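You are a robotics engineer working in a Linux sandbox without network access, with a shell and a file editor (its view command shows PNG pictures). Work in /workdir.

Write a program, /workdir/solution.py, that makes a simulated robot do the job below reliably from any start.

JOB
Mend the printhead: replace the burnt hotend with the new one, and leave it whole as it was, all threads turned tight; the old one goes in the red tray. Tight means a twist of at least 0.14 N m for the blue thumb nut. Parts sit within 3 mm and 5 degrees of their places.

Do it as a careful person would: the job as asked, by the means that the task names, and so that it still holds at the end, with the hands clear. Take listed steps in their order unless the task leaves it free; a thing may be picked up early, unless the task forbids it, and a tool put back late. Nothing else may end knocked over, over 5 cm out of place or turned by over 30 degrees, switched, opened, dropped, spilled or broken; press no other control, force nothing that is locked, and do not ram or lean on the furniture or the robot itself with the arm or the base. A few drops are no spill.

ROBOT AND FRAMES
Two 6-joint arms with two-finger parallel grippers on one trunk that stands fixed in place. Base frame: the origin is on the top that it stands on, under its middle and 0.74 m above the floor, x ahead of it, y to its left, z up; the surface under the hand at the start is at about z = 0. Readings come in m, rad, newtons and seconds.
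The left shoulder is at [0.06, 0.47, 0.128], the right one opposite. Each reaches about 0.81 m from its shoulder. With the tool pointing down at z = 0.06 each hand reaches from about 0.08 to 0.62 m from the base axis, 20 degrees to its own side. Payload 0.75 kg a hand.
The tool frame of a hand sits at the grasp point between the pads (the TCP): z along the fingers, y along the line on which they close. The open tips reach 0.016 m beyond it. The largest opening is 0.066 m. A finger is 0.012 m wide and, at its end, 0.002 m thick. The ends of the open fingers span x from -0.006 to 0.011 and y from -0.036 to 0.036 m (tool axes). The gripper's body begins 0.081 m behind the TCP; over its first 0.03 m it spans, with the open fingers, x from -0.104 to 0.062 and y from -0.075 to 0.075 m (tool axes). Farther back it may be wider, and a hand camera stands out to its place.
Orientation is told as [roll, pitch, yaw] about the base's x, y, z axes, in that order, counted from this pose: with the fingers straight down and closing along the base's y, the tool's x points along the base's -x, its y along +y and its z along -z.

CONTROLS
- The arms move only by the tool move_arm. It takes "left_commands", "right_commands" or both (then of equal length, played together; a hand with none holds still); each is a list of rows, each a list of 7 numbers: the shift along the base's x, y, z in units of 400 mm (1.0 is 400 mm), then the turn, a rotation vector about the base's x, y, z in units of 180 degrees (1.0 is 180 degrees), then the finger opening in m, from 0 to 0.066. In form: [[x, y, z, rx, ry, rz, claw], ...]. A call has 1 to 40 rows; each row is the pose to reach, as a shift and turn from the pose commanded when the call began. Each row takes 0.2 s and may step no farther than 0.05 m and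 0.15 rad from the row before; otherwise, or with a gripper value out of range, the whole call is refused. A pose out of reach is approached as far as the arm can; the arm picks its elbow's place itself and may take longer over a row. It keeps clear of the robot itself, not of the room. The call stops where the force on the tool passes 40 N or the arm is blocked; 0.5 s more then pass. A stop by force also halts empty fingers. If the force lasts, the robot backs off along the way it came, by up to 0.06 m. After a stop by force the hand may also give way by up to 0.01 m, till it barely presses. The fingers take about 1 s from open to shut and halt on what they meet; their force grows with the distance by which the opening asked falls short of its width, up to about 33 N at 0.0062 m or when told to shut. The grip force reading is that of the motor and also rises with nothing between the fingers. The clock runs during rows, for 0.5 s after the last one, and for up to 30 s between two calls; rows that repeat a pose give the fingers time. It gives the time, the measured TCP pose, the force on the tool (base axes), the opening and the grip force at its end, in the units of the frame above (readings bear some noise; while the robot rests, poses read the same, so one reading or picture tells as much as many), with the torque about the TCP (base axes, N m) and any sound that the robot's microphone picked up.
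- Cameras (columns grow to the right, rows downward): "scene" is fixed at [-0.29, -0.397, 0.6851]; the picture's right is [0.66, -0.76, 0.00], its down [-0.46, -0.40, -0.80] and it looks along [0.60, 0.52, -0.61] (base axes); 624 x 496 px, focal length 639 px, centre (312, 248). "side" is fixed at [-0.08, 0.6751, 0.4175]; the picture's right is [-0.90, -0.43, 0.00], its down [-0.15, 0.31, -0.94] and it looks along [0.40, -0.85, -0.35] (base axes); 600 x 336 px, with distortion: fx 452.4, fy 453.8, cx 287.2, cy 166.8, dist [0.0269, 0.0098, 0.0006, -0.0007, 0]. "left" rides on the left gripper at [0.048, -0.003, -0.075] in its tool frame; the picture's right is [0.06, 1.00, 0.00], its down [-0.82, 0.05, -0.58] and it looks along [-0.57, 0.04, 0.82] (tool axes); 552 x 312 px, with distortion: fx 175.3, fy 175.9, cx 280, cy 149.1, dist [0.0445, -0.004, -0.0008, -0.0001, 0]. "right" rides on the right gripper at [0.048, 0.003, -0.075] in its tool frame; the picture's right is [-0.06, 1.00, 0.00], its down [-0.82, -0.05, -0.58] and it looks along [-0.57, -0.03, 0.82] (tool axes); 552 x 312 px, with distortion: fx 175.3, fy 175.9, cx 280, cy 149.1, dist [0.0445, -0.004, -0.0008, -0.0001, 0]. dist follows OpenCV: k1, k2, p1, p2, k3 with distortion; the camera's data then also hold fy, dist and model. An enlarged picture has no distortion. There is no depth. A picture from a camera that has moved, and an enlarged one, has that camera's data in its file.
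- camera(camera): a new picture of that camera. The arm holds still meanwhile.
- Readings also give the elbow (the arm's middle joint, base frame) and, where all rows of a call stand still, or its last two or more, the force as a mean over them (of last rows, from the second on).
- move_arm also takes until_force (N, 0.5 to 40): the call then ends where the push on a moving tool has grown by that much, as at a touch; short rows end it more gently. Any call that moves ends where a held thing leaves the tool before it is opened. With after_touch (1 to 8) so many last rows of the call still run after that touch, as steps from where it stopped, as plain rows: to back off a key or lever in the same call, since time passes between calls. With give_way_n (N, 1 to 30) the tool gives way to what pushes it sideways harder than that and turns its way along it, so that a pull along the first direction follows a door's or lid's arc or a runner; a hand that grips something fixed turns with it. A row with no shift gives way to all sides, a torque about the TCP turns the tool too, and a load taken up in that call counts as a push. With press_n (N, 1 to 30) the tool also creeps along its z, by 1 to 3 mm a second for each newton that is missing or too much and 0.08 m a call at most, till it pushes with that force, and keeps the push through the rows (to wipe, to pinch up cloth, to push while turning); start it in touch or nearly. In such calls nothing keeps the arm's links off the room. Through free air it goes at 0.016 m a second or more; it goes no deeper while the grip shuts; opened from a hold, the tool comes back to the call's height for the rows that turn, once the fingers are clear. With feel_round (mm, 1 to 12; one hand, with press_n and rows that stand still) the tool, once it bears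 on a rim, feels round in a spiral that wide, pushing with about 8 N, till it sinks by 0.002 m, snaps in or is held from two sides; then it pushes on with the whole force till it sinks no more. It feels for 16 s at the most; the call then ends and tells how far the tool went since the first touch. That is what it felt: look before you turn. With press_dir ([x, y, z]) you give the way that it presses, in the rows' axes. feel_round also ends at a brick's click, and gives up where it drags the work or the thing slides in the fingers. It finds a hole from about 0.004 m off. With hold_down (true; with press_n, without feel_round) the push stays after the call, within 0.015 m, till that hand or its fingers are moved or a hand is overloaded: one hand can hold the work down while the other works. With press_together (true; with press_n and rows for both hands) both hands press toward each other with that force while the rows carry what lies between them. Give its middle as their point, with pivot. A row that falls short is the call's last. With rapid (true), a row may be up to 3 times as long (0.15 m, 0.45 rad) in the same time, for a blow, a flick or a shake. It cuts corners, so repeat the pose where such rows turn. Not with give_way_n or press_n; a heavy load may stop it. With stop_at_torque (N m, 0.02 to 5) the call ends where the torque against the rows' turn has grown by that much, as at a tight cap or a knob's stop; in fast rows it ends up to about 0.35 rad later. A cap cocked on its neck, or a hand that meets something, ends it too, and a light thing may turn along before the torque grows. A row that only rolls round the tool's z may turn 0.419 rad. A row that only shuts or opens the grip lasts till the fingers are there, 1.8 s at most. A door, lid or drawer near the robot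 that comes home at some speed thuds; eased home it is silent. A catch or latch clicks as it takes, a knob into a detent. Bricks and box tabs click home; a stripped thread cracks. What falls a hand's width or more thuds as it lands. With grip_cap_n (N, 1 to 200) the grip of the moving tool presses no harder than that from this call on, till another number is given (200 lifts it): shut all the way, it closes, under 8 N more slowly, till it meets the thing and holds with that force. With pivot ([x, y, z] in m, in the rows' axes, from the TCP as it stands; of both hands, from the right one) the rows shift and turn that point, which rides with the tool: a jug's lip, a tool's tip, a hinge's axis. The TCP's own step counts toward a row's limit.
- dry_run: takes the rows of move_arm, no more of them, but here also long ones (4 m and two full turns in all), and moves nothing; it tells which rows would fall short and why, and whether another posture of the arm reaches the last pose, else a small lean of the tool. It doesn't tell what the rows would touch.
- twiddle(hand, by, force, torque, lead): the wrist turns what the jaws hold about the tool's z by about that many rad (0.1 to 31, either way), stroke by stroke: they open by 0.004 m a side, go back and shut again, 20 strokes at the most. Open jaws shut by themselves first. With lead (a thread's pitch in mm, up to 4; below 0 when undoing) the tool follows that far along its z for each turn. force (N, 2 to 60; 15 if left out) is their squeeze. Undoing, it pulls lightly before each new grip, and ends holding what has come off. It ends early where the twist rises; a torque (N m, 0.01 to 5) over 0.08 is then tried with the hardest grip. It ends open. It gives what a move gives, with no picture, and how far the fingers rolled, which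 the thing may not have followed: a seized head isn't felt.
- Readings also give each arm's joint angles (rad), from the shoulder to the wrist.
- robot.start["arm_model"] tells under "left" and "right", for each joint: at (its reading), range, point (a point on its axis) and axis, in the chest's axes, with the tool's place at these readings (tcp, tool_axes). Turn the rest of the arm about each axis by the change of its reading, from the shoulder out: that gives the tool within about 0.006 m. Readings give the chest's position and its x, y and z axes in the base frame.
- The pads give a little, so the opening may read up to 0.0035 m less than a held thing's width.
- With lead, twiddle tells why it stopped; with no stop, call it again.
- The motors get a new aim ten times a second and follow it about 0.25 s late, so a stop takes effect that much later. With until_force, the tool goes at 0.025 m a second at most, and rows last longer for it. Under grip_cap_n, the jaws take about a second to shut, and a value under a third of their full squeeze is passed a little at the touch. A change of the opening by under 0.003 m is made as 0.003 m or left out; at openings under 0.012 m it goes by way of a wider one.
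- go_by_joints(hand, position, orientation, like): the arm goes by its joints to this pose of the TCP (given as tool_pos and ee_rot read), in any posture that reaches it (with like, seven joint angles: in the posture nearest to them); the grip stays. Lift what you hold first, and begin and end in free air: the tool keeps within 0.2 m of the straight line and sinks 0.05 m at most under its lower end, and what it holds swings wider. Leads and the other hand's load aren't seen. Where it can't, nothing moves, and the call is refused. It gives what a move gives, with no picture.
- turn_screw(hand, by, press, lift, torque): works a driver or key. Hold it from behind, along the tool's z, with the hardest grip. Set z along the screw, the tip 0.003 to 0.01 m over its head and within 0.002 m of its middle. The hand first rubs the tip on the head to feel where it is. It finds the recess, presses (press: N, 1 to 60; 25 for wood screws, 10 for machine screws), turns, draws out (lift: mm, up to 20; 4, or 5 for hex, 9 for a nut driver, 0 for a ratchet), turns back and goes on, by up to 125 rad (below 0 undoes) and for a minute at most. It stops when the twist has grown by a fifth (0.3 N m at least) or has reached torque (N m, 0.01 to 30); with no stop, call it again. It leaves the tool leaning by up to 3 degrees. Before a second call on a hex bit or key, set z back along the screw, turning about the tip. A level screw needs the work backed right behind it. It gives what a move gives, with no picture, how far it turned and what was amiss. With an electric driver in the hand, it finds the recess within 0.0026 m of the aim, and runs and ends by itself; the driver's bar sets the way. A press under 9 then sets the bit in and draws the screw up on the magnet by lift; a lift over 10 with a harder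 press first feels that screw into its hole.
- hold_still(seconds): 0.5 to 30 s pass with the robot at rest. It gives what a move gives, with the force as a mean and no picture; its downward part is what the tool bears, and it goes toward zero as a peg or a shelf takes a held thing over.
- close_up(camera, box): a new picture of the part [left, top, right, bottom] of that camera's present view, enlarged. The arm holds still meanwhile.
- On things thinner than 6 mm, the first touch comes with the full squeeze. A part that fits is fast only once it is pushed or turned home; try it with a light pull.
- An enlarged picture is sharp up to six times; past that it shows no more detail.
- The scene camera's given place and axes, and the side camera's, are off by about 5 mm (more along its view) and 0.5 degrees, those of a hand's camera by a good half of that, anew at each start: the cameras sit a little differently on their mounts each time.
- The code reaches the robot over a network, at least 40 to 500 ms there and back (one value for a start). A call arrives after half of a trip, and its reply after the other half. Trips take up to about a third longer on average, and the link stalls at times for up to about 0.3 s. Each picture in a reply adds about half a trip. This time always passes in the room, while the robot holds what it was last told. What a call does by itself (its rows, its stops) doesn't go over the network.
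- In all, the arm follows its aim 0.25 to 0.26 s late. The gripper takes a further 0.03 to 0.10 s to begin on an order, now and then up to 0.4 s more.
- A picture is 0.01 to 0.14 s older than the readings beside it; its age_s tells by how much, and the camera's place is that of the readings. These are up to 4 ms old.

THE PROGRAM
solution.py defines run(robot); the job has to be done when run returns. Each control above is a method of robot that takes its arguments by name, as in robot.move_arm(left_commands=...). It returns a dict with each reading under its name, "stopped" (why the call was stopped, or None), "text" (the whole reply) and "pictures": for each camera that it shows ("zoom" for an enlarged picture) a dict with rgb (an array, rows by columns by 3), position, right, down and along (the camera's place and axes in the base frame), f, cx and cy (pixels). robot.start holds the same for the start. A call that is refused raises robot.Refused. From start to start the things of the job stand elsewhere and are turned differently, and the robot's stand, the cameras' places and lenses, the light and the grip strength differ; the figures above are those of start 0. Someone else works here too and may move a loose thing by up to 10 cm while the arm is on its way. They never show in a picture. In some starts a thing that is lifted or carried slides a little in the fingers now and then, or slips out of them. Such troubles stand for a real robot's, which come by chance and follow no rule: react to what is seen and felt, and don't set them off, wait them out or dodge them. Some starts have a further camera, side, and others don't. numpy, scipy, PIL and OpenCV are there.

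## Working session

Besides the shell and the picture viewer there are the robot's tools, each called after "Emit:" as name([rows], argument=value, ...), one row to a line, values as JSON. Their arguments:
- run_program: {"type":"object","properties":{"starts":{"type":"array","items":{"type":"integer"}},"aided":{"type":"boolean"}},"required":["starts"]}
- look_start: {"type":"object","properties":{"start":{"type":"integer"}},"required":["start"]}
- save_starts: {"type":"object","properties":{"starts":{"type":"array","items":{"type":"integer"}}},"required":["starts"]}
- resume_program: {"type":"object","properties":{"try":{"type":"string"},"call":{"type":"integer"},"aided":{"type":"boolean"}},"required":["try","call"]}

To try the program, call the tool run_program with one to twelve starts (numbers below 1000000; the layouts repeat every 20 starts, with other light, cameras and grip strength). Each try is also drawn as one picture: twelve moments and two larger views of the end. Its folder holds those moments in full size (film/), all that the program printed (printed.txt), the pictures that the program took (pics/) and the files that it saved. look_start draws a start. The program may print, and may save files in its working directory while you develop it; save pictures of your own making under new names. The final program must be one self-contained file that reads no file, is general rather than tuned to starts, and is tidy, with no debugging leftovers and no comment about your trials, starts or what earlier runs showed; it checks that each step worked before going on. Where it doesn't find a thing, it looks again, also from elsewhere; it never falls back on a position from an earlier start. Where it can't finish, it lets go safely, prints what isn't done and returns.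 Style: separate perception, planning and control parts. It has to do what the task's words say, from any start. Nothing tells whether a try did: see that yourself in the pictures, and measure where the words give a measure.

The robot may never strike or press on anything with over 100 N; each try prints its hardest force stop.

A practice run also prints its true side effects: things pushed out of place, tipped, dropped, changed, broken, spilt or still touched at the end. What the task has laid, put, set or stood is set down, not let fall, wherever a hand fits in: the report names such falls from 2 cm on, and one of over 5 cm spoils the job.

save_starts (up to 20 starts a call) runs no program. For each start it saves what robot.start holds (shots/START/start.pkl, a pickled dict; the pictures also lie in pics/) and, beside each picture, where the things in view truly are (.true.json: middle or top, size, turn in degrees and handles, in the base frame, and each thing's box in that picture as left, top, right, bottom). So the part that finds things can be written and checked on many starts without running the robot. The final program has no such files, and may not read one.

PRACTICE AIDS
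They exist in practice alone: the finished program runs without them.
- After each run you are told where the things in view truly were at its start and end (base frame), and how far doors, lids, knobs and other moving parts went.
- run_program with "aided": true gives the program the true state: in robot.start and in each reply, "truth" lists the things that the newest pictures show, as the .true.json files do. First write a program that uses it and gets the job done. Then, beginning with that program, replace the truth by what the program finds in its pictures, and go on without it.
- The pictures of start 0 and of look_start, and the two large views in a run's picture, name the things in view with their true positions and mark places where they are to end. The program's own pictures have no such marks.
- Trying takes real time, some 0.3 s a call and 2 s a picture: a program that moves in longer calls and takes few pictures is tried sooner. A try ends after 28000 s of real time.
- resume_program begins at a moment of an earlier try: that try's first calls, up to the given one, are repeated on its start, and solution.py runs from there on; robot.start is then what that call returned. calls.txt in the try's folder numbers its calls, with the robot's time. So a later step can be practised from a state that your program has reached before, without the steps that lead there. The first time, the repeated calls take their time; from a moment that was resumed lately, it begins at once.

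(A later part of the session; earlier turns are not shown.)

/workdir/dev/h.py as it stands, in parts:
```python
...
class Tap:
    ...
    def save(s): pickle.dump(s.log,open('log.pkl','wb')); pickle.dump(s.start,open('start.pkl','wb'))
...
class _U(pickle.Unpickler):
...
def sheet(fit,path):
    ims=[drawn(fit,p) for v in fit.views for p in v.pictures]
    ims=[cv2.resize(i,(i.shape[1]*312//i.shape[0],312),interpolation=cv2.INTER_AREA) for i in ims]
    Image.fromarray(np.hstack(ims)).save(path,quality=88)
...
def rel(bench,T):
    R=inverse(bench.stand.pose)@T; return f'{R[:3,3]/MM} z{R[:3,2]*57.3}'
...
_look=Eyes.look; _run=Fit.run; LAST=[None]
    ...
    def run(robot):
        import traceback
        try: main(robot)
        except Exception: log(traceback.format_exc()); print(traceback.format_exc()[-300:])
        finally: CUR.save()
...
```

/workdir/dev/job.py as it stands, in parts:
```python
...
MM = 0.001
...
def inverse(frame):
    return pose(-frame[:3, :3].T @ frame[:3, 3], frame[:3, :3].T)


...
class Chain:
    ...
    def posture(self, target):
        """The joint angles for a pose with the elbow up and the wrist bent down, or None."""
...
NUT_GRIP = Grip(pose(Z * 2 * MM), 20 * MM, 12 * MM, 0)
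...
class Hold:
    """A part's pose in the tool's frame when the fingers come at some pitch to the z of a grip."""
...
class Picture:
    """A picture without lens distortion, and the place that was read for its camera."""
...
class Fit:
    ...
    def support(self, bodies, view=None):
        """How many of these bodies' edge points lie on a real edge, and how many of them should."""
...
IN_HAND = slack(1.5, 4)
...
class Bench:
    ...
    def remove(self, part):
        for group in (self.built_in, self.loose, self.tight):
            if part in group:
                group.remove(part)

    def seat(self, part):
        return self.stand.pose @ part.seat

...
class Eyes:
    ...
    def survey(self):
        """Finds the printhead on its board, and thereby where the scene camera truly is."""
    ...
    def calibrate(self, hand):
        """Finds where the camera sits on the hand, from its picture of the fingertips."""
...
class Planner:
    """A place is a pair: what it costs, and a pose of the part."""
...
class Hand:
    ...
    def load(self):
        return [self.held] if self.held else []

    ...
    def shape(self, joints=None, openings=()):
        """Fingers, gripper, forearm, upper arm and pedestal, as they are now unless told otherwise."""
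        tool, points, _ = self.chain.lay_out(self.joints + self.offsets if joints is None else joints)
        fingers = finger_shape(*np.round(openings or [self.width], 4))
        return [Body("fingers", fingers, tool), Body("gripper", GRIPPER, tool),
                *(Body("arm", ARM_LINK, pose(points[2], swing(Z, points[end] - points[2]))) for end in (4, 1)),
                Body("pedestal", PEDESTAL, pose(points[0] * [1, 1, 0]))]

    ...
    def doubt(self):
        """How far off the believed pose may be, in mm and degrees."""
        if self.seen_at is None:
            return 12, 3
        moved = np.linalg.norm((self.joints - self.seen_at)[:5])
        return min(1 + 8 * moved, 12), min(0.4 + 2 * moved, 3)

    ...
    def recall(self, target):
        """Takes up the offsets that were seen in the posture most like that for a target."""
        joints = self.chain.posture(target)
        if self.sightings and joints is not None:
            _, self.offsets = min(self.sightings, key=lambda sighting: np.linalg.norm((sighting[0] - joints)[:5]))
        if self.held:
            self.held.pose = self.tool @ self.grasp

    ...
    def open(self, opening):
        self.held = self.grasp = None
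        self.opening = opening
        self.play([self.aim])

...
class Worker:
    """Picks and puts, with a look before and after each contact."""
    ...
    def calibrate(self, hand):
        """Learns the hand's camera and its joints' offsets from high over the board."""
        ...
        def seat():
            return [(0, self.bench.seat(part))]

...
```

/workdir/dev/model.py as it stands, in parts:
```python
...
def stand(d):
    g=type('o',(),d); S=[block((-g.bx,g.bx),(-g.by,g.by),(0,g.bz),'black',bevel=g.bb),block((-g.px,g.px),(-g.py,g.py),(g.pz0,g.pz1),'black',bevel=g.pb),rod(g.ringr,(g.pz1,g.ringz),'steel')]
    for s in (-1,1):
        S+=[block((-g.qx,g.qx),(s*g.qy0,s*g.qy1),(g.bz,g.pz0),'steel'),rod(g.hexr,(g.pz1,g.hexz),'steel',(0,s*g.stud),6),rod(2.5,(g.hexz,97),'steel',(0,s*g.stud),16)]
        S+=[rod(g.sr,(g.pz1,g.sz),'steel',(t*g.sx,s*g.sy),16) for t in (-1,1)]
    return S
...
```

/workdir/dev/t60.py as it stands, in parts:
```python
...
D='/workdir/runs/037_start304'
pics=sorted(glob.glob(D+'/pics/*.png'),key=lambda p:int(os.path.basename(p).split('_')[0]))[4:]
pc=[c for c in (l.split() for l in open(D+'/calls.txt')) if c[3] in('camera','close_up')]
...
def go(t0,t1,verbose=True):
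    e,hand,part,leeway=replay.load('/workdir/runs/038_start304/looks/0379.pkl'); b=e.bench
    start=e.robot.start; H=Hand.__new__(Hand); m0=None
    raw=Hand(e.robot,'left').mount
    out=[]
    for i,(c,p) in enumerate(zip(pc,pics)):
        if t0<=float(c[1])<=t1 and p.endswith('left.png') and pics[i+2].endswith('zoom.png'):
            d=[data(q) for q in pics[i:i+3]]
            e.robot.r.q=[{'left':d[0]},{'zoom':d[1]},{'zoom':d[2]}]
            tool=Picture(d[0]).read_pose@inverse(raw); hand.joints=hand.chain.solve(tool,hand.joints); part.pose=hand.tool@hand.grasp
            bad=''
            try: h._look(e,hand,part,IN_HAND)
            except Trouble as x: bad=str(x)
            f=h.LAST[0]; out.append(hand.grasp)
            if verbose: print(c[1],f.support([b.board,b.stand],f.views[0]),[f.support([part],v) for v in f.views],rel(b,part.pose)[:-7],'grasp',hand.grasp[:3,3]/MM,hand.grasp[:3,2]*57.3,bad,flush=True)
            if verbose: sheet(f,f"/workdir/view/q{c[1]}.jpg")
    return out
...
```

View /workdir/runs/041_start324/film.png

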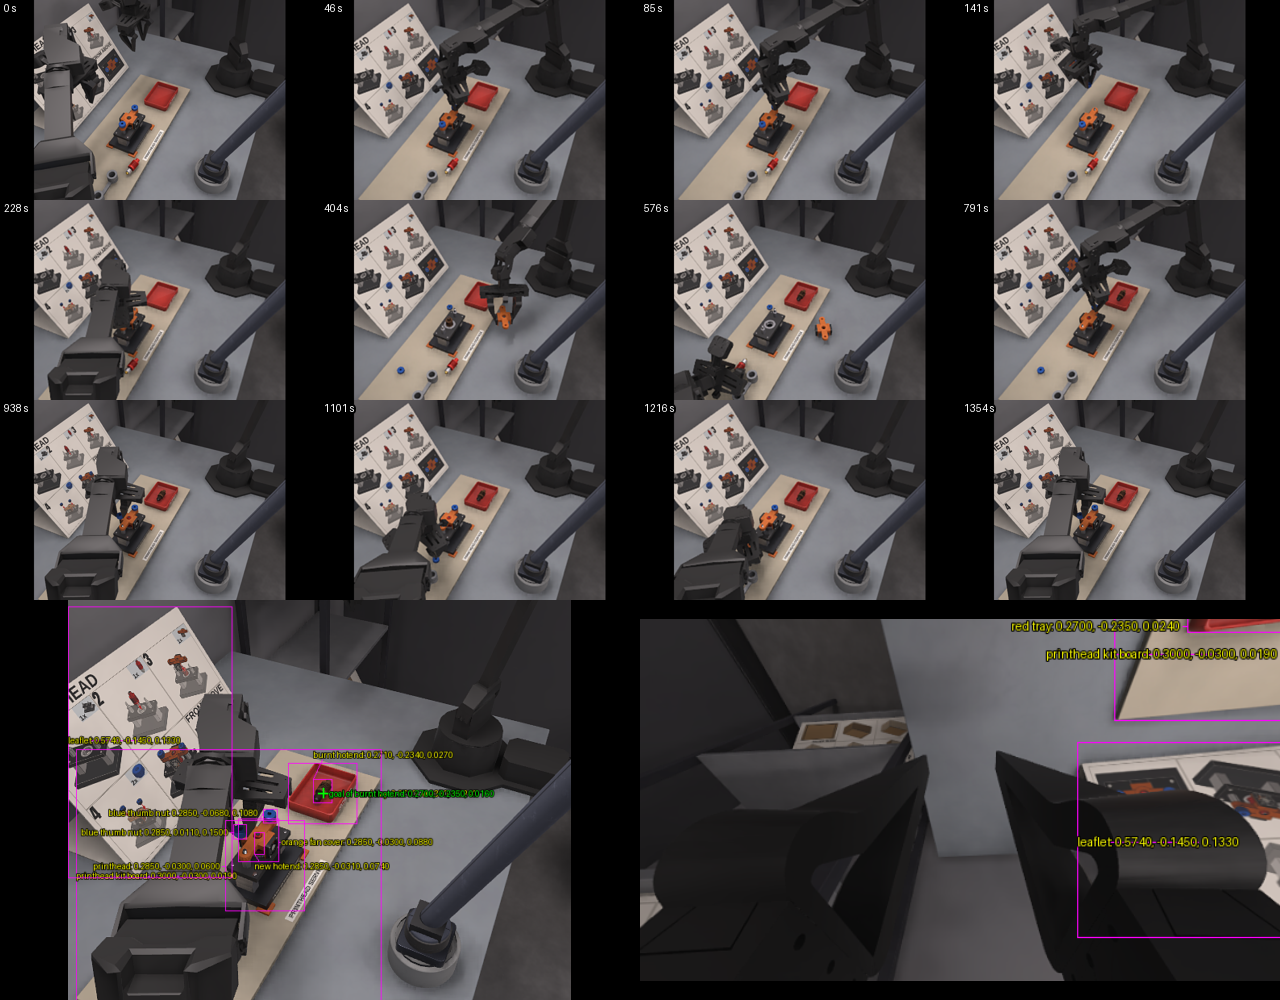

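```bash
cd /workdir/runs/041_start324; python3 - <<'E'
import glob,json,numpy as np,cv2
from PIL import Image
fs=sorted(glob.glob('pics/*.png'),key=lambda f:int(f.split('/')[1].split('_')[0]))
seq=[(int(f.split('/')[1].split('_')[0]),f) for f in fs]
rows=[]
for i,(n,f) in enumerate(seq):
    if n>670 and f.endswith('left.png') and i+2<len(seq) and seq[i+1][1].endswith('zoom.png') and seq[i+2][1].endswith('zoom.png'):
        a,b=[np.array(Image.open(seq[i+k][1]).convert('RGB')) for k in (1,2)]
        a=a[:,a.shape[1]//2-a.shape[0]//2:a.shape[1]//2+a.shape[0]//2]; h,w=b.shape[:2]; b=b[h//4:3*h//4,w//2-h//4:w//2+h//4]
        t=np.hstack([cv2.resize(x,(130,130),interpolation=cv2.INTER_AREA) for x in (a,b)]); t=((t/255.)**.65*255).astype(np.uint8)
        cv2.putText(t,str(n),(2,12),0,.45,(255,255,0),1); rows.append(t)
print(len(rows))
while len(rows)%6: rows.append(rows[0]*0)
Image.fromarray(np.vstack([np.hstack(rows[i:i+6]) for i in range(0,len(rows),6)])).save('/tmp/s324.png')
E
cat /workdir/src/40_fitting.py | sed -n 150,356p
```

```text
40
    @staticmethod
    def _off_colour(seen, wanted):
        """How far a colour is from all that shade and gloss can make of a paint."""
        seen, wanted = seen[..., :2], wanted[..., :2]
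        share = np.clip((seen * wanted).sum(axis=-1) / ((wanted ** 2).sum(axis=-1) + 1e-6), 0.5, 1.6)
        return np.maximum(np.linalg.norm(seen - share[..., None] * wanted, axis=-1) - 0.2, 0)

    def rate_turns(self, turns):
        """How well the outline fits if the camera is in truth turned by each of the turns."""
        camera = self.view.pose
        local = np.einsum("ni,kij->nkj", self.picture.rays(camera, self.pixels), turns @ camera[:3, :3])
        pixels = local[..., :2] / local[..., 2:] * self.picture.focal + self.picture.centre
        before, after = (tones(self.picture.sample(pixels + k * self.normals[:, None])) for k in (-2.5, 2.5))
        return (np.maximum(self._rate(before, after), 0) * self.picture.shows(pixels, 3)).sum(axis=0)

    def scan(self, reach):
        """Rates each offset across each edge by how well its colours fit the two paints."""
        self.offsets = np.arange(-reach, reach + 1)
        steps = np.arange(-reach - 2, reach + 3)[None, :, None]
        line = self.pixels[:, None] + steps * self.normals[:, None]
        tangent = self.normals[:, None, ::-1] * [1, -1]
        colours = sum(self.picture.sample(line + k * tangent) for k in (-1.2, 0, 1.2)) / 3
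        seen = tones(colours)
        before, after = (seen[:, :-4] + seen[:, 1:-3]) / 2, (seen[:, 3:-1] + seen[:, 4:]) / 2
        self.rating = self._rate(before, after)
        self.rating[~self.picture.shows(line[:, 2:-2], 1)] = 0
        self.slope = np.linalg.norm(colours[:, 3:-1] - colours[:, 1:-3], axis=-1)

    def pick_candidates(self):
        """The few best edges on each scan line, to a fraction of a pixel."""
        left, here, right = self.slope[:, :-2], self.slope[:, 1:-1], self.slope[:, 2:]
        peak = (here > left) & (here >= right) & (self.rating[:, 1:-1] > 0.3)
        merit = np.where(peak, self.rating[:, 1:-1], 0)
        exact = self.offsets[1:-1] + 0.5 * (right - left) / np.maximum(2 * here - left - right, 1e-6)
        best = np.argsort(-merit, axis=1)[:, :self.CHOICES]
        self.merit = np.take_along_axis(merit, best, axis=1)
        self.found = np.where(self.merit > 0, np.take_along_axis(exact, best, axis=1), 1e4)

    def noise(self):
        """The misfit in pixels that a good match has, from picture and shape together."""
        return np.hypot(0.5, self.error * self.picture.focal[0] / self.ranges)

    def misfit(self, tolerance=0.0):
        """Each point's distance from its likeliest edge, and the weight that this deserves."""
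        pixels, _ = self.picture.project(self.view.pose, self.points())
        gaps = self.found - ((pixels - self.pixels) * self.normals).sum(axis=1)[:, None]
        width = np.maximum(tolerance, 1.5 * self.noise())[:, None]
        trust = self.merit / (1 + (gaps / width) ** 2) ** 2
        rows, choice = np.arange(len(gaps)), trust.argmax(axis=1)
        return gaps[rows, choice], trust[rows, choice]

    def on_edge(self):
        return np.abs(self.misfit()[0]) < 2 * self.noise() + 0.5 * MM * self.picture.focal[0] / self.ranges

    def effect(self, pivot):
        """How fast each point crosses its edge in the picture as it shifts, or turns about pivot."""
        points = self.points()
        local = carry(inverse(self.view.pose), points)
        flat = self.normals * self.picture.focal / local[:, 2:]
        depthwise = -(flat * local[:, :2]).sum(axis=1) / local[:, 2]
        gradient = np.c_[flat, depthwise] @ self.view.pose[:3, :3].T
        return np.c_[gradient, np.cross(points - pivot, gradient)]


class Fit:
    """Moves views and bodies until the bodies' edges lie on those in the pictures.

    free tells what may move, and by how much; riders tells which bodies move along with it.
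    """

    REDUNDANCY = 6.0

    def __init__(self, views, bodies, free, riders=()):
        self.views, self.bodies, self.free, self.riders = views, list(bodies), free, dict(riders)
        self.travel, self.outlines = {}, []

    def run(self, reaches):
        """reaches: how far from the expected edges to search in each round, in metres."""
        for reach in reaches:
            self._trace(reach)
            for share in (0.6, 0.4, 0.25, 0.15, 0.1):
                self._improve(share)
        return self

    def search(self, view, spread):
        """Turns a camera to where its first picture fits best, for a start far off."""
        riders = self.riders.get(view, [])
        outline = Outline(view, view.pictures[0], [body for body in self.bodies if body not in riders], riders)
        if len(outline):
            grid = list(itertools.product(np.linspace(-spread, spread, 15), repeat=3))
            turns = Rotation.from_rotvec(grid).as_matrix()
            ratings = np.concatenate([outline.rate_turns(part) for part in np.array_split(turns, 8)])
            self._move(view, np.r_[0, 0, 0, grid[ratings.argmax()]])
        return self

    def _trace(self, reach):
        self.outlines = list(filter(len, (Outline(view, picture, self.bodies)
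                                          for view in self.views for picture in view.pictures)))
        for outline in self.outlines:
            pixels = reach * outline.picture.focal[0] / np.median(outline.ranges)
            outline.scan(int(np.clip(pixels, 3, 80)))
            outline.pick_candidates()

    def _improve(self, share):
        """One robust Gauss-Newton step."""
        limits = np.concatenate(list(self.free.values()))
        normal = np.diag(1 / np.maximum(limits, 1e-8) ** 2)
        pull = -normal @ np.concatenate([self.travel.setdefault(thing, np.zeros(6)) for thing in self.free])
        for outline in self.outlines:
            gaps, trust = outline.misfit(share * outline.offsets[-1])
            rows = np.zeros((len(gaps), len(limits)))
            for k, thing in enumerate(self.free):
                moved = outline.belongs_to([thing, *self.riders.get(thing, ())]) * 1.0 - (thing is outline.view)
                if moved.any():
                    rows[:, 6 * k:6 * k + 6] = outline.effect(thing.position) * moved[:, None]
            weight = trust / outline.noise() ** 2 / self.REDUNDANCY
            normal += rows.T @ (rows * weight[:, None])
            pull += rows.T @ (weight * gaps)
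        for thing, step in zip(self.free, np.linalg.solve(normal, pull).reshape(-1, 6)):
            self.travel[thing] += step
            self._move(thing, step)

    def _move(self, thing, step):
        motion = nudged(pose(thing.position), step) @ pose(-thing.position)
        for moved in {thing, *self.riders.get(thing, ())}:
            moved.pose = motion @ moved.pose

    def support(self, bodies, view=None):
        """How many of these bodies' edge points lie on a real edge, and how many of them should."""
        good = total = 0
        for outline in self.outlines:
            if view in (None, outline.view):
                mine = outline.belongs_to(bodies)
                good += np.sum(mine & outline.on_edge())
                total += EDGE_YIELD[outline.paint[mine]].sum()
        return int(good), int(total)

    def confirms(self, bodies, share=0.45):
        return Match(*self.support(bodies), None).holds(share)


class Match(namedtuple("Match", "good total pose")):
    """A fitted pose, with how many of its edge points lie on real edges."""

    @property
    def merit(self):
        return self.good - 0.45 * self.total

    def holds(self, share=0.45, fewest=0):
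        return self.good >= max(12, fewest, share * self.total)


class Evidence:
    """For each pixel, how much better each paint explains it than a known scene does."""

    STRIDE = 2
    SPREAD = np.array([0.16, 0.16, 0.28])

    def __init__(self, view, scene):
        self.view, self.picture = view, view.pictures[0]
        colours = self.picture.smooth[::self.STRIDE, ::self.STRIDE]
        self.pixels = np.indices(colours.shape[:2])[::-1].transpose(1, 2, 0) * self.STRIDE
        rays = self.picture.rays(view.pose, self.pixels.reshape(-1, 2))
        self.ranges, paints, _ = (values.reshape(colours.shape[:2])
                                  for values in cast([*scene, *view.blinds], view.position, rays))
        board = colours[paints == PAINT["board"]]
        if len(board) > 200:
            colours = colours * (PAINTS["board"] / np.median(board, axis=0))
        offsets = (tones(colours) - PAINT_TONES[:, None, None]) / (self.SPREAD * self._leeway())
        self.match = np.exp(-0.5 * (offsets ** 2).sum(axis=-1))
        known = np.take_along_axis(self.match, paints[None], axis=0)
        self.gain = (self.match - np.maximum(known, 0.25)) * ~np.isin(paints, (PAINT["robot"], PAINT["nothing"]))

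    @staticmethod
    def _leeway():
        """Strong colours vary more with the light than greys do."""
        strength = np.linalg.norm(PAINT_TONES[:, :2], axis=1)
        return (1 + strength[:, None] * [1, 1, 0.3])[:, None, None]

    def patches(self, paint, most, radius):
        """The rays to the largest unexplained patches of a paint that a ball of that radius could hold."""
        mask = cv2.morphologyEx((self.gain[PAINT[paint]] > 0.1).astype(np.uint8), cv2.MORPH_CLOSE, np.ones((2, 2)))
        _, _, stats, middles = cv2.connectedComponentsWithStats(mask)
        areas, middles = stats[1:, cv2.CC_STAT_AREA], middles[1:]
        ranges = self.ranges[tuple(middles.astype(int).T[::-1])]
        greatest = 3 * np.pi * (radius / ranges * self.picture.focal[0] / self.STRIDE) ** 2
        largest = [k for k in np.argsort(-areas) if 5 <= areas[k] <= greatest[k]][:most]
        return self.picture.rays(self.view.pose, middles[largest] * self.STRIDE)

    def rate(self, bodies, middle, radius, shifts, paint="nothing"):
        """For each shift, the area (m^2) that bodies would explain within radius of middle.

        What is left of the paint round about counts against them.
        """
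        eye, across = self.view.position, np.linspace(-radius, radius, 25)
        axes = swing(Z, middle - eye)[:, :2]
        rays = middle - eye + np.array(list(itertools.product(across, across))) @ axes.T
        rays /= np.linalg.norm(rays, axis=1, keepdims=True)
        ranges, paints, owners = cast(bodies, eye, rays)
        hit = owners >= 0
        ranges[~hit], paints[~hit] = np.linalg.norm(middle - eye), PAINT[paint]
        pixels, _ = self.picture.project(self.view.pose, eye + rays * ranges[:, None] + shifts[:, None])
        column, row = np.moveaxis(np.clip(pixels, 0, self.picture.size - 1).astype(int) // self.STRIDE, -1, 0)
        gain = self.gain[paints, row, column] * self.picture.shows(pixels)
        explained = gain * (hit & (ranges < self.ranges[row, column] + 5 * MM))
        left_over = np.maximum(gain, 0) * ~hit * (paint != "nothing")
        return (explained - 0.5 * left_over).sum(axis=1) * (across[1] - across[0]) ** 2
```

View /tmp/s324.png

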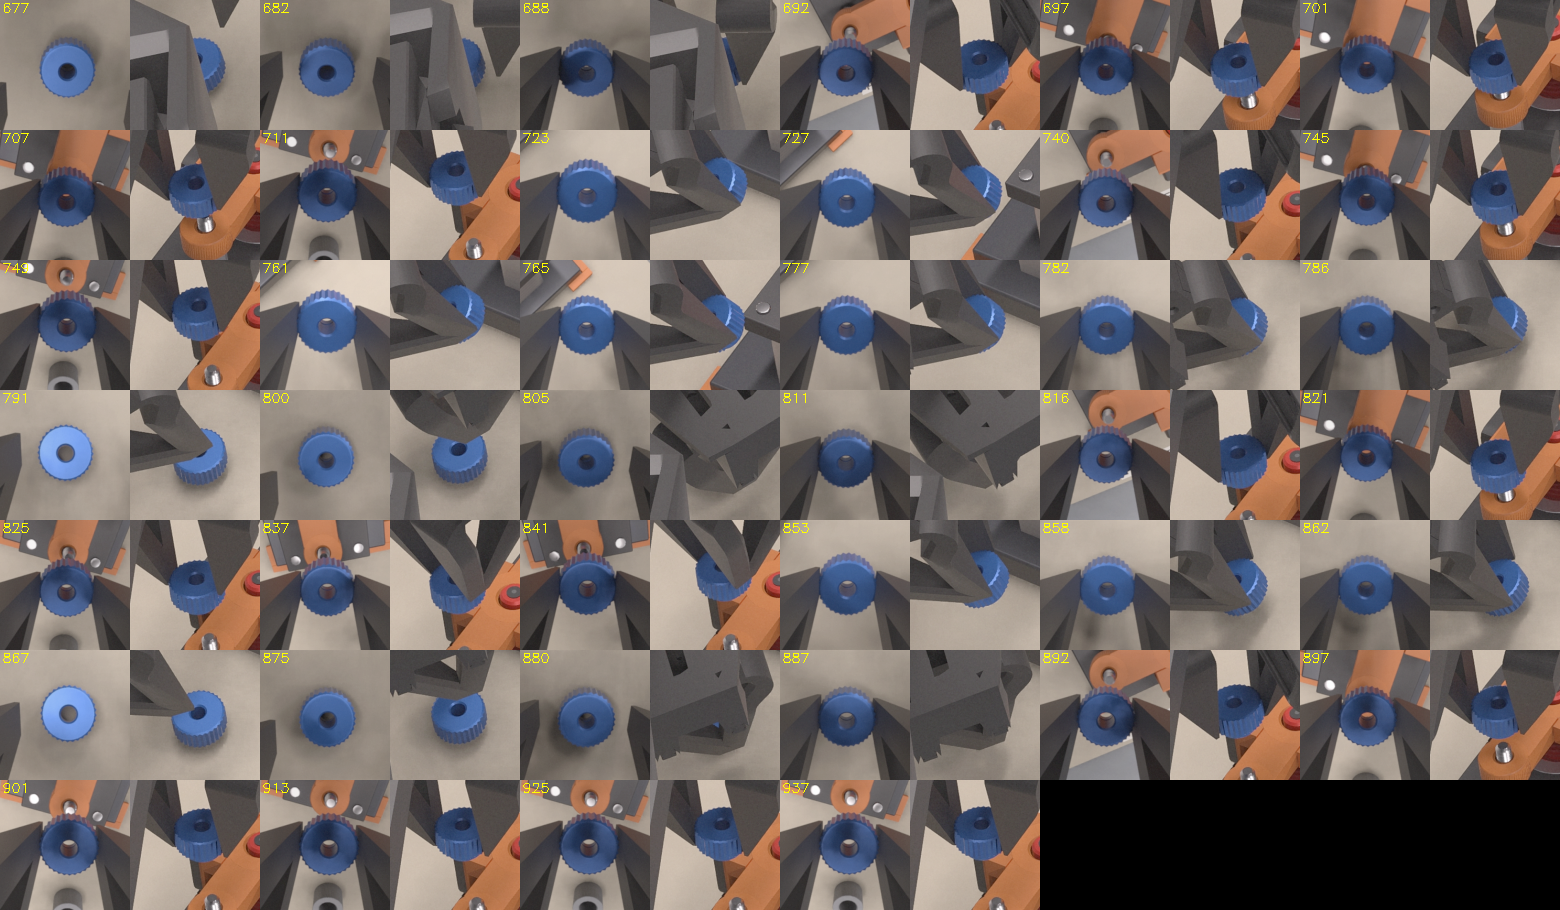

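```bash
cd /workdir/dev; ls; cat replay.py; for f in t60 t61 t62; do echo "#### $f"; cat $f.py; done | cut -c1-260 | head -90
```

```text
D1.pkl
D2.pkl
__pycache__
an1.py
an2.py
an3.py
an4.py
ba.py
calls.py
cp.py
e1.py
e2.py
e3.py
e4.py
e5.py
e6.py
ed.py
final_037.py
final_039.py
final_041.py
h.py
job.py
kin.py
lg.sh
lib.py
model.py
off.py
offs.pkl
refind.py
reg.py
replay.py
roll.pkl
show_r.py
simple.py
stub.py
sup.py
t1.py
t10.py
t11.py
t12.py
t13.py
t14.py
t15.py
t16.py
t17.py
t18.py
t2.py
t20.py
t21.py
t22.py
t23.py
t24.py
t25.py
t26.py
t27.py
t28.py
t29.py
t3.py
t30.py
t31.py
t32.py
t33.py
t34.py
t35.py
t36.py
t37.py
t38.py
t39.py
t4.py
t40.py
t41.py
t42.py
t43.py
t44.py
t45.py
t46.py
t47.py
t5.py
t50.py
t51.py
t52.py
t6.py
t60.py
t61.py
t62.py
t63.py
t64.py
t65.py
t66.py
t67.py
t7.py
t70.py
t71.py
t72.py
t73.py
t74.py
t75.py
t76.py
t8.py
t9.py
x.py
"""replay.py [-o] looks/NNNN.pkl ... : re-run logged looks with the present code"""
import h; from h import *
class Fake:
    def __init__(s,start,pics):
        s.start=start; s.Refused=Exception
        s.q=[{k:{**v,'rgb':cv2.imdecode(v['rgb'],cv2.IMREAD_COLOR)} for k,v in p.items()} for p in pics]
    def camera(s,**k): return {'pictures':s.q.pop(0)}
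    close_up=camera
def load(path):
    blob,pics,truth=pickle.load(open(path,'rb')); start=pickle.load(open(os.path.dirname(path)+'/../start.pkl','rb'))
    t=Tap(Fake(start,pics)); t.lasttruth=truth; t.note({'truth':truth})
    b,hands,cam,hand,part,leeway=h.loads(zlib.decompress(blob)); h.renew(b)
    for x in hands: x.__dict__.setdefault("sightings",[])
    e=Eyes(t,hands); e.bench,e.scene_camera=b,cam
    return e,hand,part,leeway
def replay(path,out=None):
    e,hand,part,leeway=load(path); b=e.bench; before=hand.tool; bad=''; t0=time.process_time()
    try: h._look(e,hand,part,leeway)
    except Trouble as x: bad=str(x)
    f=h.LAST[0]
    msg=f"{path.split('runs/')[-1].replace('/looks','')[:-4]} {f.support([b.board,b.stand],f.views[0])} corr {np.linalg.norm((hand.tool-before)[:3,3])/MM:.1f}"
    if part: msg+=f' | {part.name} {[f.support([part],v) for v in f.views]} {rel(b,part.pose)} {true_rel(part.name,(part.position-b.stand.position)/MM)}'
    if out: sheet(f,out)
    return ' '.join(msg.split()).replace('[ ','[')+f' {time.process_time()-t0:.1f}s '+bad,f
if __name__=='__main__':
    a=sys.argv[1:]; o='-o' in a
    for p in a:
        if p!='-o': print(replay(p,f'/workdir/view/r{os.path.basename(p)[:4]}.jpg' if o else None)[0],flush=True)
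#### t60
"""replay the pictures of unaided 037_start304 while the hotend is over the seat"""
import sys,glob,json; sys.path.insert(0,'/workdir/dev')
import h; from h import *
import replay
D='/workdir/runs/037_start304'
pics=sorted(glob.glob(D+'/pics/*.png'),key=lambda p:int(os.path.basename(p).split('_')[0]))[4:]
pc=[c for c in (l.split() for l in open(D+'/calls.txt')) if c[3] in('camera','close_up')]
def data(p): return {**json.load(open(p[:-4]+'.json')),'rgb':np.asarray(Image.open(p).convert('RGB'))}
def go(t0,t1,verbose=True):
    e,hand,part,leeway=replay.load('/workdir/runs/038_start304/looks/0379.pkl'); b=e.bench
    start=e.robot.start; H=Hand.__new__(Hand); m0=None
    raw=Hand(e.robot,'left').mount
    out=[]
    for i,(c,p) in enumerate(zip(pc,pics)):
        if t0<=float(c[1])<=t1 and p.endswith('left.png') and pics[i+2].endswith('zoom.png'):
            d=[data(q) for q in pics[i:i+3]]
            e.robot.r.q=[{'left':d[0]},{'zoom':d[1]},{'zoom':d[2]}]
            tool=Picture(d[0]).read_pose@inverse(raw); hand.joints=hand.chain.solve(tool,hand.joints); part.pose=hand.tool@hand.grasp
            bad=''
            try: h._look(e,hand,part,IN_HAND)
            except Trouble as x: bad=str(x)
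            f=h.LAST[0]; out.append(hand.grasp)
            if verbose: print(c[1],f.support([b.board,b.stand],f.views[0]),[f.support([part],v) for v in f.views],rel(b,part.pose)[:-7],'grasp',hand.grasp[:3,3]/MM,hand.grasp[:3,2]*57.3,bad,flush=True)
            if verbose: sheet(f,f"/workdir/view/q{c[1]}.jpg")
    return out
if __name__=='__main__':
    go(540,675); print(); go(841,1024)
#### t61
"""t61.py variant : one-step error of logged looks at a hotend near the socket"""
import sys; sys.path.insert(0,'/workdir/dev')
import h; from h import *
import replay
def one(path):
    e,hand,part,leeway=replay.load(path); b=e.bench; bad=0; held=part is hand.held; p0=part.position
    try: h._look(e,hand,part,leeway)
    except Trouble: bad=1
    f=h.LAST[0]; T=[t for t in CURt().lasttruth if t['name']==part.name]
    z=T[0]['centre'][2] if T else np.nan
    return (path,part.name,held,bad,(z-0.012)/MM+0.5,(part.position-b.stand.position)[2]/MM,(p0-b.stand.position)[2]/MM,[f.support([part],v) for v in f.views],f.support([b.board,b.stand],f.views[0]))
CURt=h.current
if __name__=='__main__':
    from multiprocessing import Pool
    paths=['/workdir/'+p for p in open('/tmp/seat_looks.txt').read().split()]
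    with Pool(2) as Q: R=Q.map(one,paths,8)
    pickle.dump(R,open(f'/tmp/seat_{sys.argv[1]}.pkl','wb'))
#### t62
import pickle,sys,numpy as np
for v in sys.argv[1:]:
    R=pickle.load(open(f'/tmp/seat_{v}.pkl','rb')); print('==',v)
    for name in ('new hotend','burnt hotend'):
        for held in (True,False):
            for lo,hi in ((0,66),(66,74),(74,100)):
                for twice in (True,False):
                    r=[x for x in R if x[1]==name and x[2]==held and lo<=x[4]<hi and (len(x[7])>1 and x[7][1][1]>15)==twice]
                    if r:
                        e=np.array([x[5]-x[4] for x in r]); print(f'{name[:5]} held={held:d} z{lo}-{hi} twice={twice:d} n={len(r)} bad={sum(x[3] for x in r)} mean {e.mean():.2f} sd {e.std():.2f} min {e.min():.1f} max {e.max():.1f} share {np.mean([sum(s[0] for 
```

```bash
cd /workdir; sed -n 1,150p src/40_fitting.py; cat runs/041_start324/pics/697_left.json; head -20 runs/041_start324/calls.txt; ls runs/041_start324/pics | grep png | head -30 | tr '\n' ' '
```

```text
# ======================================================================================
# Perception, part 1: pictures, and fitting shapes to the edges in them
# ======================================================================================

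def tones(rgb):
    """Two colour ratios and the brightness, as logarithms: their steps ignore the light."""
    level = np.log(np.asarray(rgb, np.float32) + 12)
    return np.stack([level[..., 0] - level[..., 1], level[..., 2] - level[..., 1],
                     0.5 * level.mean(axis=-1)], axis=-1)


PAINT_TONES = tones(list(PAINTS.values()))
EDGE_TONES = PAINT_TONES * [0.65, 0.65, 1]  # Shade and light from the other side dull a paint at its edge.
EDGE_YIELD = np.array([0.6 if name in ("burnt", "soot") else 1 for name in PAINTS])  # These mirror what is near.


class Picture:
    """A picture without lens distortion, and the place that was read for its camera."""

    def __init__(self, data):
        self.focal = np.array([data["f"], data.get("fy", data["f"])], float)
        self.centre = np.array([data["cx"], data["cy"]], float) - 0.5
        self.rgb = np.ascontiguousarray(data["rgb"])
        self.size = np.array(self.rgb.shape[1::-1])
        self.corners = np.array([(0, 0), self.size - 1], float)
        if "dist" in data:
            lens = np.r_[np.c_[np.diag(self.focal), self.centre], [[0, 0, 1]]], np.array(data["dist"], float)
            maps = cv2.initUndistortRectifyMap(*lens, None, lens[0], self.rgb.shape[1::-1], cv2.CV_32FC1)
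            self.rgb = cv2.remap(self.rgb, *maps, cv2.INTER_LINEAR, borderMode=cv2.BORDER_REPLICATE)
            self.corners = cv2.undistortPoints(self.corners[:, None], *lens, P=lens[0])[:, 0].clip(0, self.size - 1)
        axes = np.array([data["right"], data["down"], data["along"]]).T
        self.read_pose = pose(data["position"], Rotation.from_matrix(axes).as_matrix())
        self.smooth = cv2.GaussianBlur(self.rgb.astype(np.float32), (0, 0), 0.7)

    def project(self, camera, points):
        local = carry(inverse(camera), points)
        depth = np.maximum(local[..., 2:], 1e-4)
        return local[..., :2] / depth * self.focal + self.centre, depth[..., 0]

    def rays(self, camera, pixels):
        flat = (np.asarray(pixels, float) - self.centre) / self.focal
        local = np.concatenate([flat, np.ones_like(flat[..., :1])], axis=-1)
        return local / np.linalg.norm(local, axis=-1, keepdims=True) @ camera[:3, :3].T

    def shows(self, pixels, margin=0.0):
        return np.all((pixels >= self.corners[0] + margin) & (pixels <= self.corners[1] - margin), axis=-1)

    def sample(self, pixels):
        pixels = pixels.astype(np.float32)
        return cv2.remap(self.smooth, pixels[..., 0], pixels[..., 1], cv2.INTER_LINEAR,
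                         borderMode=cv2.BORDER_REPLICATE)


class View:
    """Pictures from one place of a camera; the blinds are bodies that only hide things from it."""

    def __init__(self, name, pictures, camera, blinds=()):
        self.name, self.pictures, self.pose, self.blinds = name, pictures, np.array(camera), list(blinds)

    @property
    def position(self):
        return self.pose[:3, 3].copy()


class Outline:
    """Points on the bodies' visible edges in one picture, and where the picture has them."""

    SPACING = 6.0
    CHOICES = 3

    def __init__(self, view, picture, bodies, others=()):
        self.view, self.picture, self.bodies = view, picture, bodies
        found = [self._along_edges(body, number, solid) for number, body in enumerate(bodies)
                 for solid in body.solids if solid.error < ROUGH]
        self.local, self.owner, self.paint, self.error, self.pixels, self.normals = map(np.concatenate, zip(*found))
        self._keep_visible([*bodies, *others, *view.blinds])

    def __len__(self):
        return len(self.owner)

    def _along_edges(self, body, number, solid):
        camera = self.view.pose
        eye = carry(inverse(body.pose), self.view.position)
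        ends = solid.corners[solid.edges]
        facing = np.einsum("efk,ek->ef", solid.edge_normals, eye - ends[:, 0]) > 0
        ends = ends[facing[:, 0] != facing[:, 1]]
        _, depth = self.picture.project(camera, carry(body.pose, ends))
        lengths = np.linalg.norm(ends[:, 1] - ends[:, 0], axis=1)
        counts = np.minimum(lengths * self.picture.focal[0] / np.maximum(depth.mean(axis=1), 0.05)
                            / self.SPACING, 300)
        total = np.r_[0, np.cumsum(counts)]
        marks = np.arange(0.5, total[-1])
        edge = np.searchsorted(total, marks) - 1
        span = ends[edge, 1] - ends[edge, 0]
        local = ends[edge, 0] + span * ((marks - total[edge]) / counts[edge])[:, None]
        pixels, depth = self.picture.project(camera, carry(body.pose, local))
        ahead, _ = self.picture.project(camera, carry(body.pose, local + 1e-3 * span))
        normals = (ahead - pixels)[:, ::-1] * [1, -1]
        normals /= np.linalg.norm(normals, axis=1, keepdims=True) + 1e-12
        keep = self.picture.shows(pixels, 4) & (depth > 0.02)
        labels = (np.full(keep.sum(), value) for value in (number, solid.paint, solid.error))
        return local[keep], *labels, pixels[keep], normals[keep]

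    def _keep_visible(self, scene):
        """Keeps the points that nothing hides and that part two paints of some contrast."""
        eye = self.view.position
        offsets = np.array([0, -0.5, 0.5, -2.0, 2.0])[:, None, None] * self.normals
        rays = self.picture.rays(self.view.pose, (self.pixels + offsets).reshape(-1, 2))
        ranges, paints, _ = (values.reshape(5, -1) for values in cast(scene, eye, rays))
        self.ranges = np.linalg.norm(self.points() - eye, axis=1)
        self.sides = paints[1:3].T
        contrast = np.linalg.norm(PAINT_TONES[paints[2]] - PAINT_TONES[paints[1]], axis=1)
        by_robot = (paints == PAINT["robot"]).any(axis=0) & (self.paint != PAINT["robot"])
        keep = ((ranges[0] > self.ranges - 0.3 * MM) & (contrast > 0.2) & ~by_robot
                & (paints[1] == paints[3]) & (paints[2] == paints[4])
                & (paints[1:3] == self.paint).any(axis=0) & (paints != PAINT["nothing"]).all(axis=0))
        for name in ("local", "owner", "paint", "error", "pixels", "normals", "sides", "ranges"):
            setattr(self, name, getattr(self, name)[keep])

    def points(self):
        frames = np.array([body.pose for body in self.bodies])[self.owner]
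        return np.einsum("nij,nj->ni", frames[:, :3, :3], self.local) + frames[:, :3, 3]

    def belongs_to(self, bodies):
        return np.array([body in bodies for body in self.bodies])[self.owner]

    def _rate(self, before, after):
        """Up to 1: how well the tones on both sides of each point fit its two paints.

        Where these differ in colour, that is enough, since a shadow may undo the step in brightness.
        """
        first, second = np.moveaxis(EDGE_TONES[self.sides], 1, 0)[:, :, None]
        step, wanted = after - before, second - first
        colourful = np.linalg.norm(wanted[..., :2], axis=-1) > 0.3
        agreement = np.maximum(self._agreement(step, wanted),
                               self._agreement(step[..., :2], wanted[..., :2]) * colourful)
        off_colour = sum(np.minimum(self._off_colour(seen, own), self._off_colour(seen, (first + second) / 2))
                         for seen, own in ((before, first), (after, second)))
        return np.tanh(1.5 * agreement - 3 * off_colour)

    @staticmethod
    def _agreement(step, wanted):
        size = np.linalg.norm(wanted, axis=-1) + 1e-6
        along = (step * wanted).sum(axis=-1) / size
        across = np.sqrt(np.maximum((step ** 2).sum(axis=-1) - along ** 2, 0))
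        return (along - 0.3 * across) / np.minimum(size, 0.5)

    @staticmethod
{"position": [0.2961, -0.0366, 0.2136], "right": [-0.9539, -0.299, -0.0248], "down": [-0.2604, 0.7839, 0.5636], "along": [-0.1491, 0.544, -0.8257], "f": 175.3, "cx": 280.0, "cy": 149.1, "fy": 175.9, "dist": [0.0445, -0.004, -0.0008, -0.0001, 0], "model": "radial", "age_s": 0.053}1 2.2 s go_by_joints
2 4.3 s go_by_joints
3 4.5 s camera
4 9.3 s close_up
5 9.8 s camera
6 12.5 s close_up
7 12.9 s camera
8 15.7 s close_up
9 21.7 s move_arm
10 21.9 s close_up
11 22.3 s camera
12 27.5 s move_arm
13 27.8 s camera
14 28.1 s close_up
15 28.4 s close_up
16 30.7 s move_arm
17 31.8 s move_arm
18 33.0 s move_arm
19 34.7 s move_arm
20 34.9 s camera
000_left.png 000_right.png 000_scene.png 000_side.png 003_scene.png 004_zoom.png 005_scene.png 006_zoom.png 007_scene.png 008_zoom.png 011_zoom.png 012_right.png 015_right.png 016_zoom.png 017_zoom.png 023_right.png 024_zoom.png 025_zoom.png 029_right.png 030_zoom.png 031_zoom.png 039_right.png 040_zoom.png 041_zoom.png 048_right.png 049_zoom.png 050_zoom.png 059_right.png 060_zoom.png 061_zoom.png 
```

Emit:
save_starts(starts=[324,329,317])

```text
shots/324: start.pkl, pics/000_scene.true.json, pics/000_right.true.json, pics/000_left.true.json, pics/000_side.true.json
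shots/329: start.pkl, pics/000_scene.true.json, pics/000_right.true.json, pics/000_left.true.json, pics/000_side.true.json
shots/317: start.pkl, pics/000_scene.true.json, pics/000_right.true.json, pics/000_left.true.json, pics/000_side.true.json
```

```bash
cd /workdir/dev; export OMP_NUM_THREADS=1 OPENBLAS_NUM_THREADS=1; cat > un.py <<'E'
"""replay of the pictures of an unaided run"""
import sys,glob,json; sys.path.insert(0,'/workdir/dev')
import h; from h import *
def data(p): return {**json.load(open(p[:-4]+'.json')),'rgb':np.asarray(Image.open(p).convert('RGB'))}
class Queue:
    Refused=Exception
    def __init__(s,start): s.start=start; s.q=[]
    def camera(s,**k): p=s.q.pop(0); return {'pictures':{p.split('_')[-1][:-4]:data(p)}}
    close_up=camera
class Run:
    def __init__(s,run):
        n=run.split('start')[1]; s.pics=sorted(glob.glob(f'/workdir/runs/{run}/pics/*.png'),key=s.num)[4:]
        s.r=Queue(pickle.load(open(f'/workdir/shots/{n}/start.pkl','rb'))); s.w=w=Worker(Tap(s.r)); s.raw={H.side:H.mount.copy() for H in w.hands}
        for H in w.hands: H.joints=H.parking.copy()
        s.r.q=s.pics[:2]; s.b=w.bench=w.eyes.survey(); w.planner=Planner(w.bench,w.hands,w.eyes.scene_camera[:3,3])
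        for H in w.hands:
            i=next((i for i,p in enumerate(s.pics) if p.endswith('zoom.png') and np.linalg.norm(np.array(json.load(open(p[:-4]+'.json'))['position'])-(s.b.stand.position+H.outward*.13+[.03,0,.24]))<.09),None)
            if i is not None:
                s.at(H,s.pics[i]); H.width=.045; s.r.q=s.pics[i:i+2]; w.eyes.calibrate(H); h._look(w.eyes,H); H.joints=H.parking.copy()
    @staticmethod
    def num(p): return int(os.path.basename(p).split('_')[0])
    def at(s,H,p):
        tool=Picture(data(p)).read_pose@inverse(s.raw[H.side]); H.joints=H.chain.posture(tool)
        if H.held: H.held.pose=H.tool@H.grasp
    def looks(s,side,a,b):
        return [(s.num(p),s.pics[i:i+3]) for i,p in enumerate(s.pics) if a<=s.num(p)<=b and p.endswith(side+'.png') and all(q.endswith('zoom.png') for q in s.pics[i+1:i+3])]
E
cat > t80.py <<'E'
from un import *
def prepare(run,side,k):
    R=Run(run); b=R.b; H=[x for x in R.w.hands if x.side==side][0]; b.remove(b.burnt); b.new.pose=b.seat(b.new); b.built_in.append(b.new)
    nut=b.nuts[k]; b.remove(nut); H.width=.0195; H.held,H.grasp=nut,Hold(NUT_GRIP,0).pose
    return R,H,nut
def one(R,H,nut,n,ps,out=True):
    b=R.b; R.at(H,ps[0]); R.r.q=list(ps); bad=''; H.recall(H.tool) if H.doubt()[0]>5 else None
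    try: h._look(R.w.eyes,H,nut,IN_HAND)
    except Trouble as x: bad=str(x)
    f=h.LAST[0]; print(n,f.support([b.board,b.stand],f.views[0]),[f.support([nut],v) for v in f.views],rel(b,nut.pose),'grasp',H.grasp[:3,3]/MM,H.grasp[:3,2]*57.3,bad,flush=True)
    if out: sheet(f,f'/workdir/view/q{n}.jpg')
if __name__=='__main__':
    R,H,nut=prepare('041_start324','left',1)
    print([ (x.position/MM).round() for x in R.b.nuts])
    for a,z in ((688,790),(811,866),(887,940)):
        H.grasp=Hold(NUT_GRIP,0).pose; print()
        for n,ps in R.looks('left',a,z): one(R,H,nut,n,ps)
E
python3 t80.py
```

```text
[array([285., -59., 108.]), array([284.,  17., 108.])]

688 (45, 46) [(77, 93), (0, 0)] [ 64.9 184.6  23.5] z[ 0.8 -0.8 57.3] grasp [ 2.6  0.  12.8] [ -0.2   0.  -57.3] 
692 (190, 206) [(82, 92), (0, 0)] [  1.4  40.  131.4] z[-1.   0.2 57.3] grasp [ 2.5  0.  12.8] [ -0.4  -0.  -57.3] 
697 (282, 301) [(78, 90), (0, 0)] [  0.4  39.6 110.4] z[-0.8 -0.3 57.3] grasp [ 2.5  0.1 13.7] [ -0.1  -0.  -57.3] 
701 (250, 271) [(78, 92), (0, 0)] [ -0.3  38.5 102.2] z[ 0.2 -0.4 57.3] grasp [ 2.5  0.1 16. ] [  0.8  -0.  -57.3] 
707 (252, 271) [(73, 95), (0, 0)] [  1.2  38.8 106.8] z[-0.6 -0.5 57.3] grasp [ 2.4  0.1 16.1] [  1.2   0.  -57.3] 
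711 (328, 349) [(70, 97), (0, 0)] [  1.   41.1 132.4] z[-0.  -0.8 57.3] grasp [ 2.3  0.1 16.2] [  1.2   0.  -57.3] 
723 (151, 224) [(87, 97), (24, 24)] [ -4.9 109.   70.2] z[16.1 18.4 51.8] grasp [ 3.1  0.2 15. ] [  2.3   0.  -57.3] 
727 (271, 339) [(88, 95), (21, 21)] [ -5.8 109.5 130.6] z[17.5 18.1 51.5] grasp [ 3.3  0.1 14.6] [  1.7  -0.  -57.3] 
740 (212, 230) [(79, 94), (0, 0)] [ -1.2  38.9 133.4] z[ 1.6 -1.2 57.3] grasp [ 3.3  0.  14.4] [  1.5  -0.  -57.3] 
745 (284, 302) [(66, 90), (0, 0)] [ -0.7  39.5 110. ] z[-0.2 -2.5 57.2] grasp [ 3.6 -0.  14.5] [  1.6  -0.  -57.3] 
749 (341, 356) [(74, 98), (0, 0)] [ -0.8  41.  131.9] z[ 0.2 -2.3 57.3] grasp [ 3.6  0.  14.5] [  1.2  -0.  -57.3] 
761 (182, 237) [(86, 98), (33, 33)] [ -4.5 105.2  70.4] z[20.1 20.2 49.7] grasp [ 2.2  0.1 16.8] [  1.2  -0.  -57.3] 
765 (281, 351) [(89, 95), (30, 31)] [ -6.  106.1 128.7] z[20.2 19.8 49.8] grasp [ 2.3  0.  16.6] [  1.6  -0.  -57.3] 
777 (149, 205) [(83, 95), (26, 26)] [ -6.5 108.   60.3] z[16.4 17.1 52.2] grasp [ 2.3  0.  16.4] [  2.1   0.  -57.3] 
782 (143, 164) [(95, 95), (26, 26)] [ -5.  107.2  11.8] z[15.1 16.2 52.8] grasp [ 2.2  0.1 16.6] [  2.4   0.  -57.2] 
786 (139, 161) [(93, 93), (25, 25)] [ -5.4 106.9   8.4] z[13.9 14.8 53.6] grasp [ 2.2  0.  16.4] [  4.2  -0.  -57.1] 

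811 (130, 145) [(73, 92), (0, 0)] [ -9.9 107.7  23.4] z[ 2.1  0.3 57.3] grasp [ 2.6  0.  12.3] [  0.2   0.  -57.3] 
816 (205, 223) [(76, 90), (0, 0)] [ -2.   40.1 130. ] z[-0.  -0.7 57.3] grasp [ 2.4  0.  14.9] [  0.2   0.  -57.3] 
821 (255, 277) [(73, 94), (0, 0)] [  1.   37.8 106.1] z[-0.9 -0.5 57.3] grasp [ 2.3  0.  18.8] [  0.4   0.  -57.3] 
825 (326, 348) [(79, 100), (0, 0)] [  0.4  39.6 126. ] z[-0.6 -0.7 57.3] grasp [ 2.2  0.  19.1] [  0.2   0.  -57.3] 
837 (250, 267) [(82, 105), (0, 0)] [ -2.3  41.6 128.2] z[ 22.1 -14.   51. ] grasp [-1.6  1.7 24.4] [  8.5 -24.8 -51. ] 
841 (247, 266) [(83, 110), (0, 0)] [ -2.2  41.6 128.2] z[ 21.5 -14.4  51.1] grasp [-1.8  1.6 24.6] [  9.  -24.4 -51. ] 
853 (187, 248) [(96, 117), (42, 47)] [ -8.3 108.5  63.3] z[ 19.2 -15.3  51.8] grasp [ 1.4  1.  19.8] [  8.8 -23.1 -51.7] 
858 (155, 211) [(103, 111), (44, 50)] [ -7.5 107.3  12.6] z[ 19.8 -13.   52.2] grasp [ 1.3  1.  19.9] [  8.6 -21.4 -52.4] 
862 (142, 197) [(107, 109), (45, 45)] [ -7.5 107.6   8.7] z[ 18.1 -10.8  53.3] grasp [ 1.7  1.1 19.3] [  9.1 -18.5 -53.5] 

887 (131, 178) [(81, 94), (0, 0)] [-12.4 107.2  22. ] z[ 5.3  1.9 57. ] grasp [ 2.6  0.1 12. ] [  0.7  -0.  -57.3] 
892 (211, 237) [(70, 93), (0, 0)] [ -1.6  40.4 132.5] z[-0.3 -0.6 57.3] grasp [ 2.4  0.  12.4] [  0.8   0.  -57.3] 
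897 (250, 269) [(94, 107), (0, 0)] [ -0.2  39.3 109.1] z[-13.2  -9.2  55. ] grasp [-0.4 -0.2 16.1] [  7.3  13.1 -55.3] 
901 (310, 345) [(93, 106), (0, 0)] [ -0.7  40.9 127.5] z[-12.   -9.7  55.2] grasp [-0.4 -0.2 16.1] [  7.6  12.2 -55.5] 
913 (331, 353) [(95, 107), (0, 0)] [ -0.7  43.4 132.6] z[-10.8  -9.9  55.4] grasp [-0.4 -0.2 16.2] [  7.8  11.4 -55.6] 
925 (330, 353) [(91, 104), (0, 0)] [ -0.7  43.5 133. ] z[-10.   -9.6  55.6] grasp [-0.4 -0.1 16.3] [  7.7  10.5 -55.8] 
937 (332, 351) [(91, 106), (0, 0)] [ -0.8  43.9 133.7] z[-9.2 -9.2 55.8] grasp [-0.5 -0.1 16.3] [  7.5   9.7 -56. ] 
```

```bash
cd /workdir/view; python3 - <<'E'
from PIL import Image
import numpy as np
ims=[np.array(Image.open(f'q{n}.jpg'))[:,552:] for n in (692,697,701,811,821,837,892,897)]
Image.fromarray(np.vstack([np.hstack(ims[i:i+2]) for i in range(0,8,2)])).save('/tmp/q.png')
E
```

```text
(no output)
```

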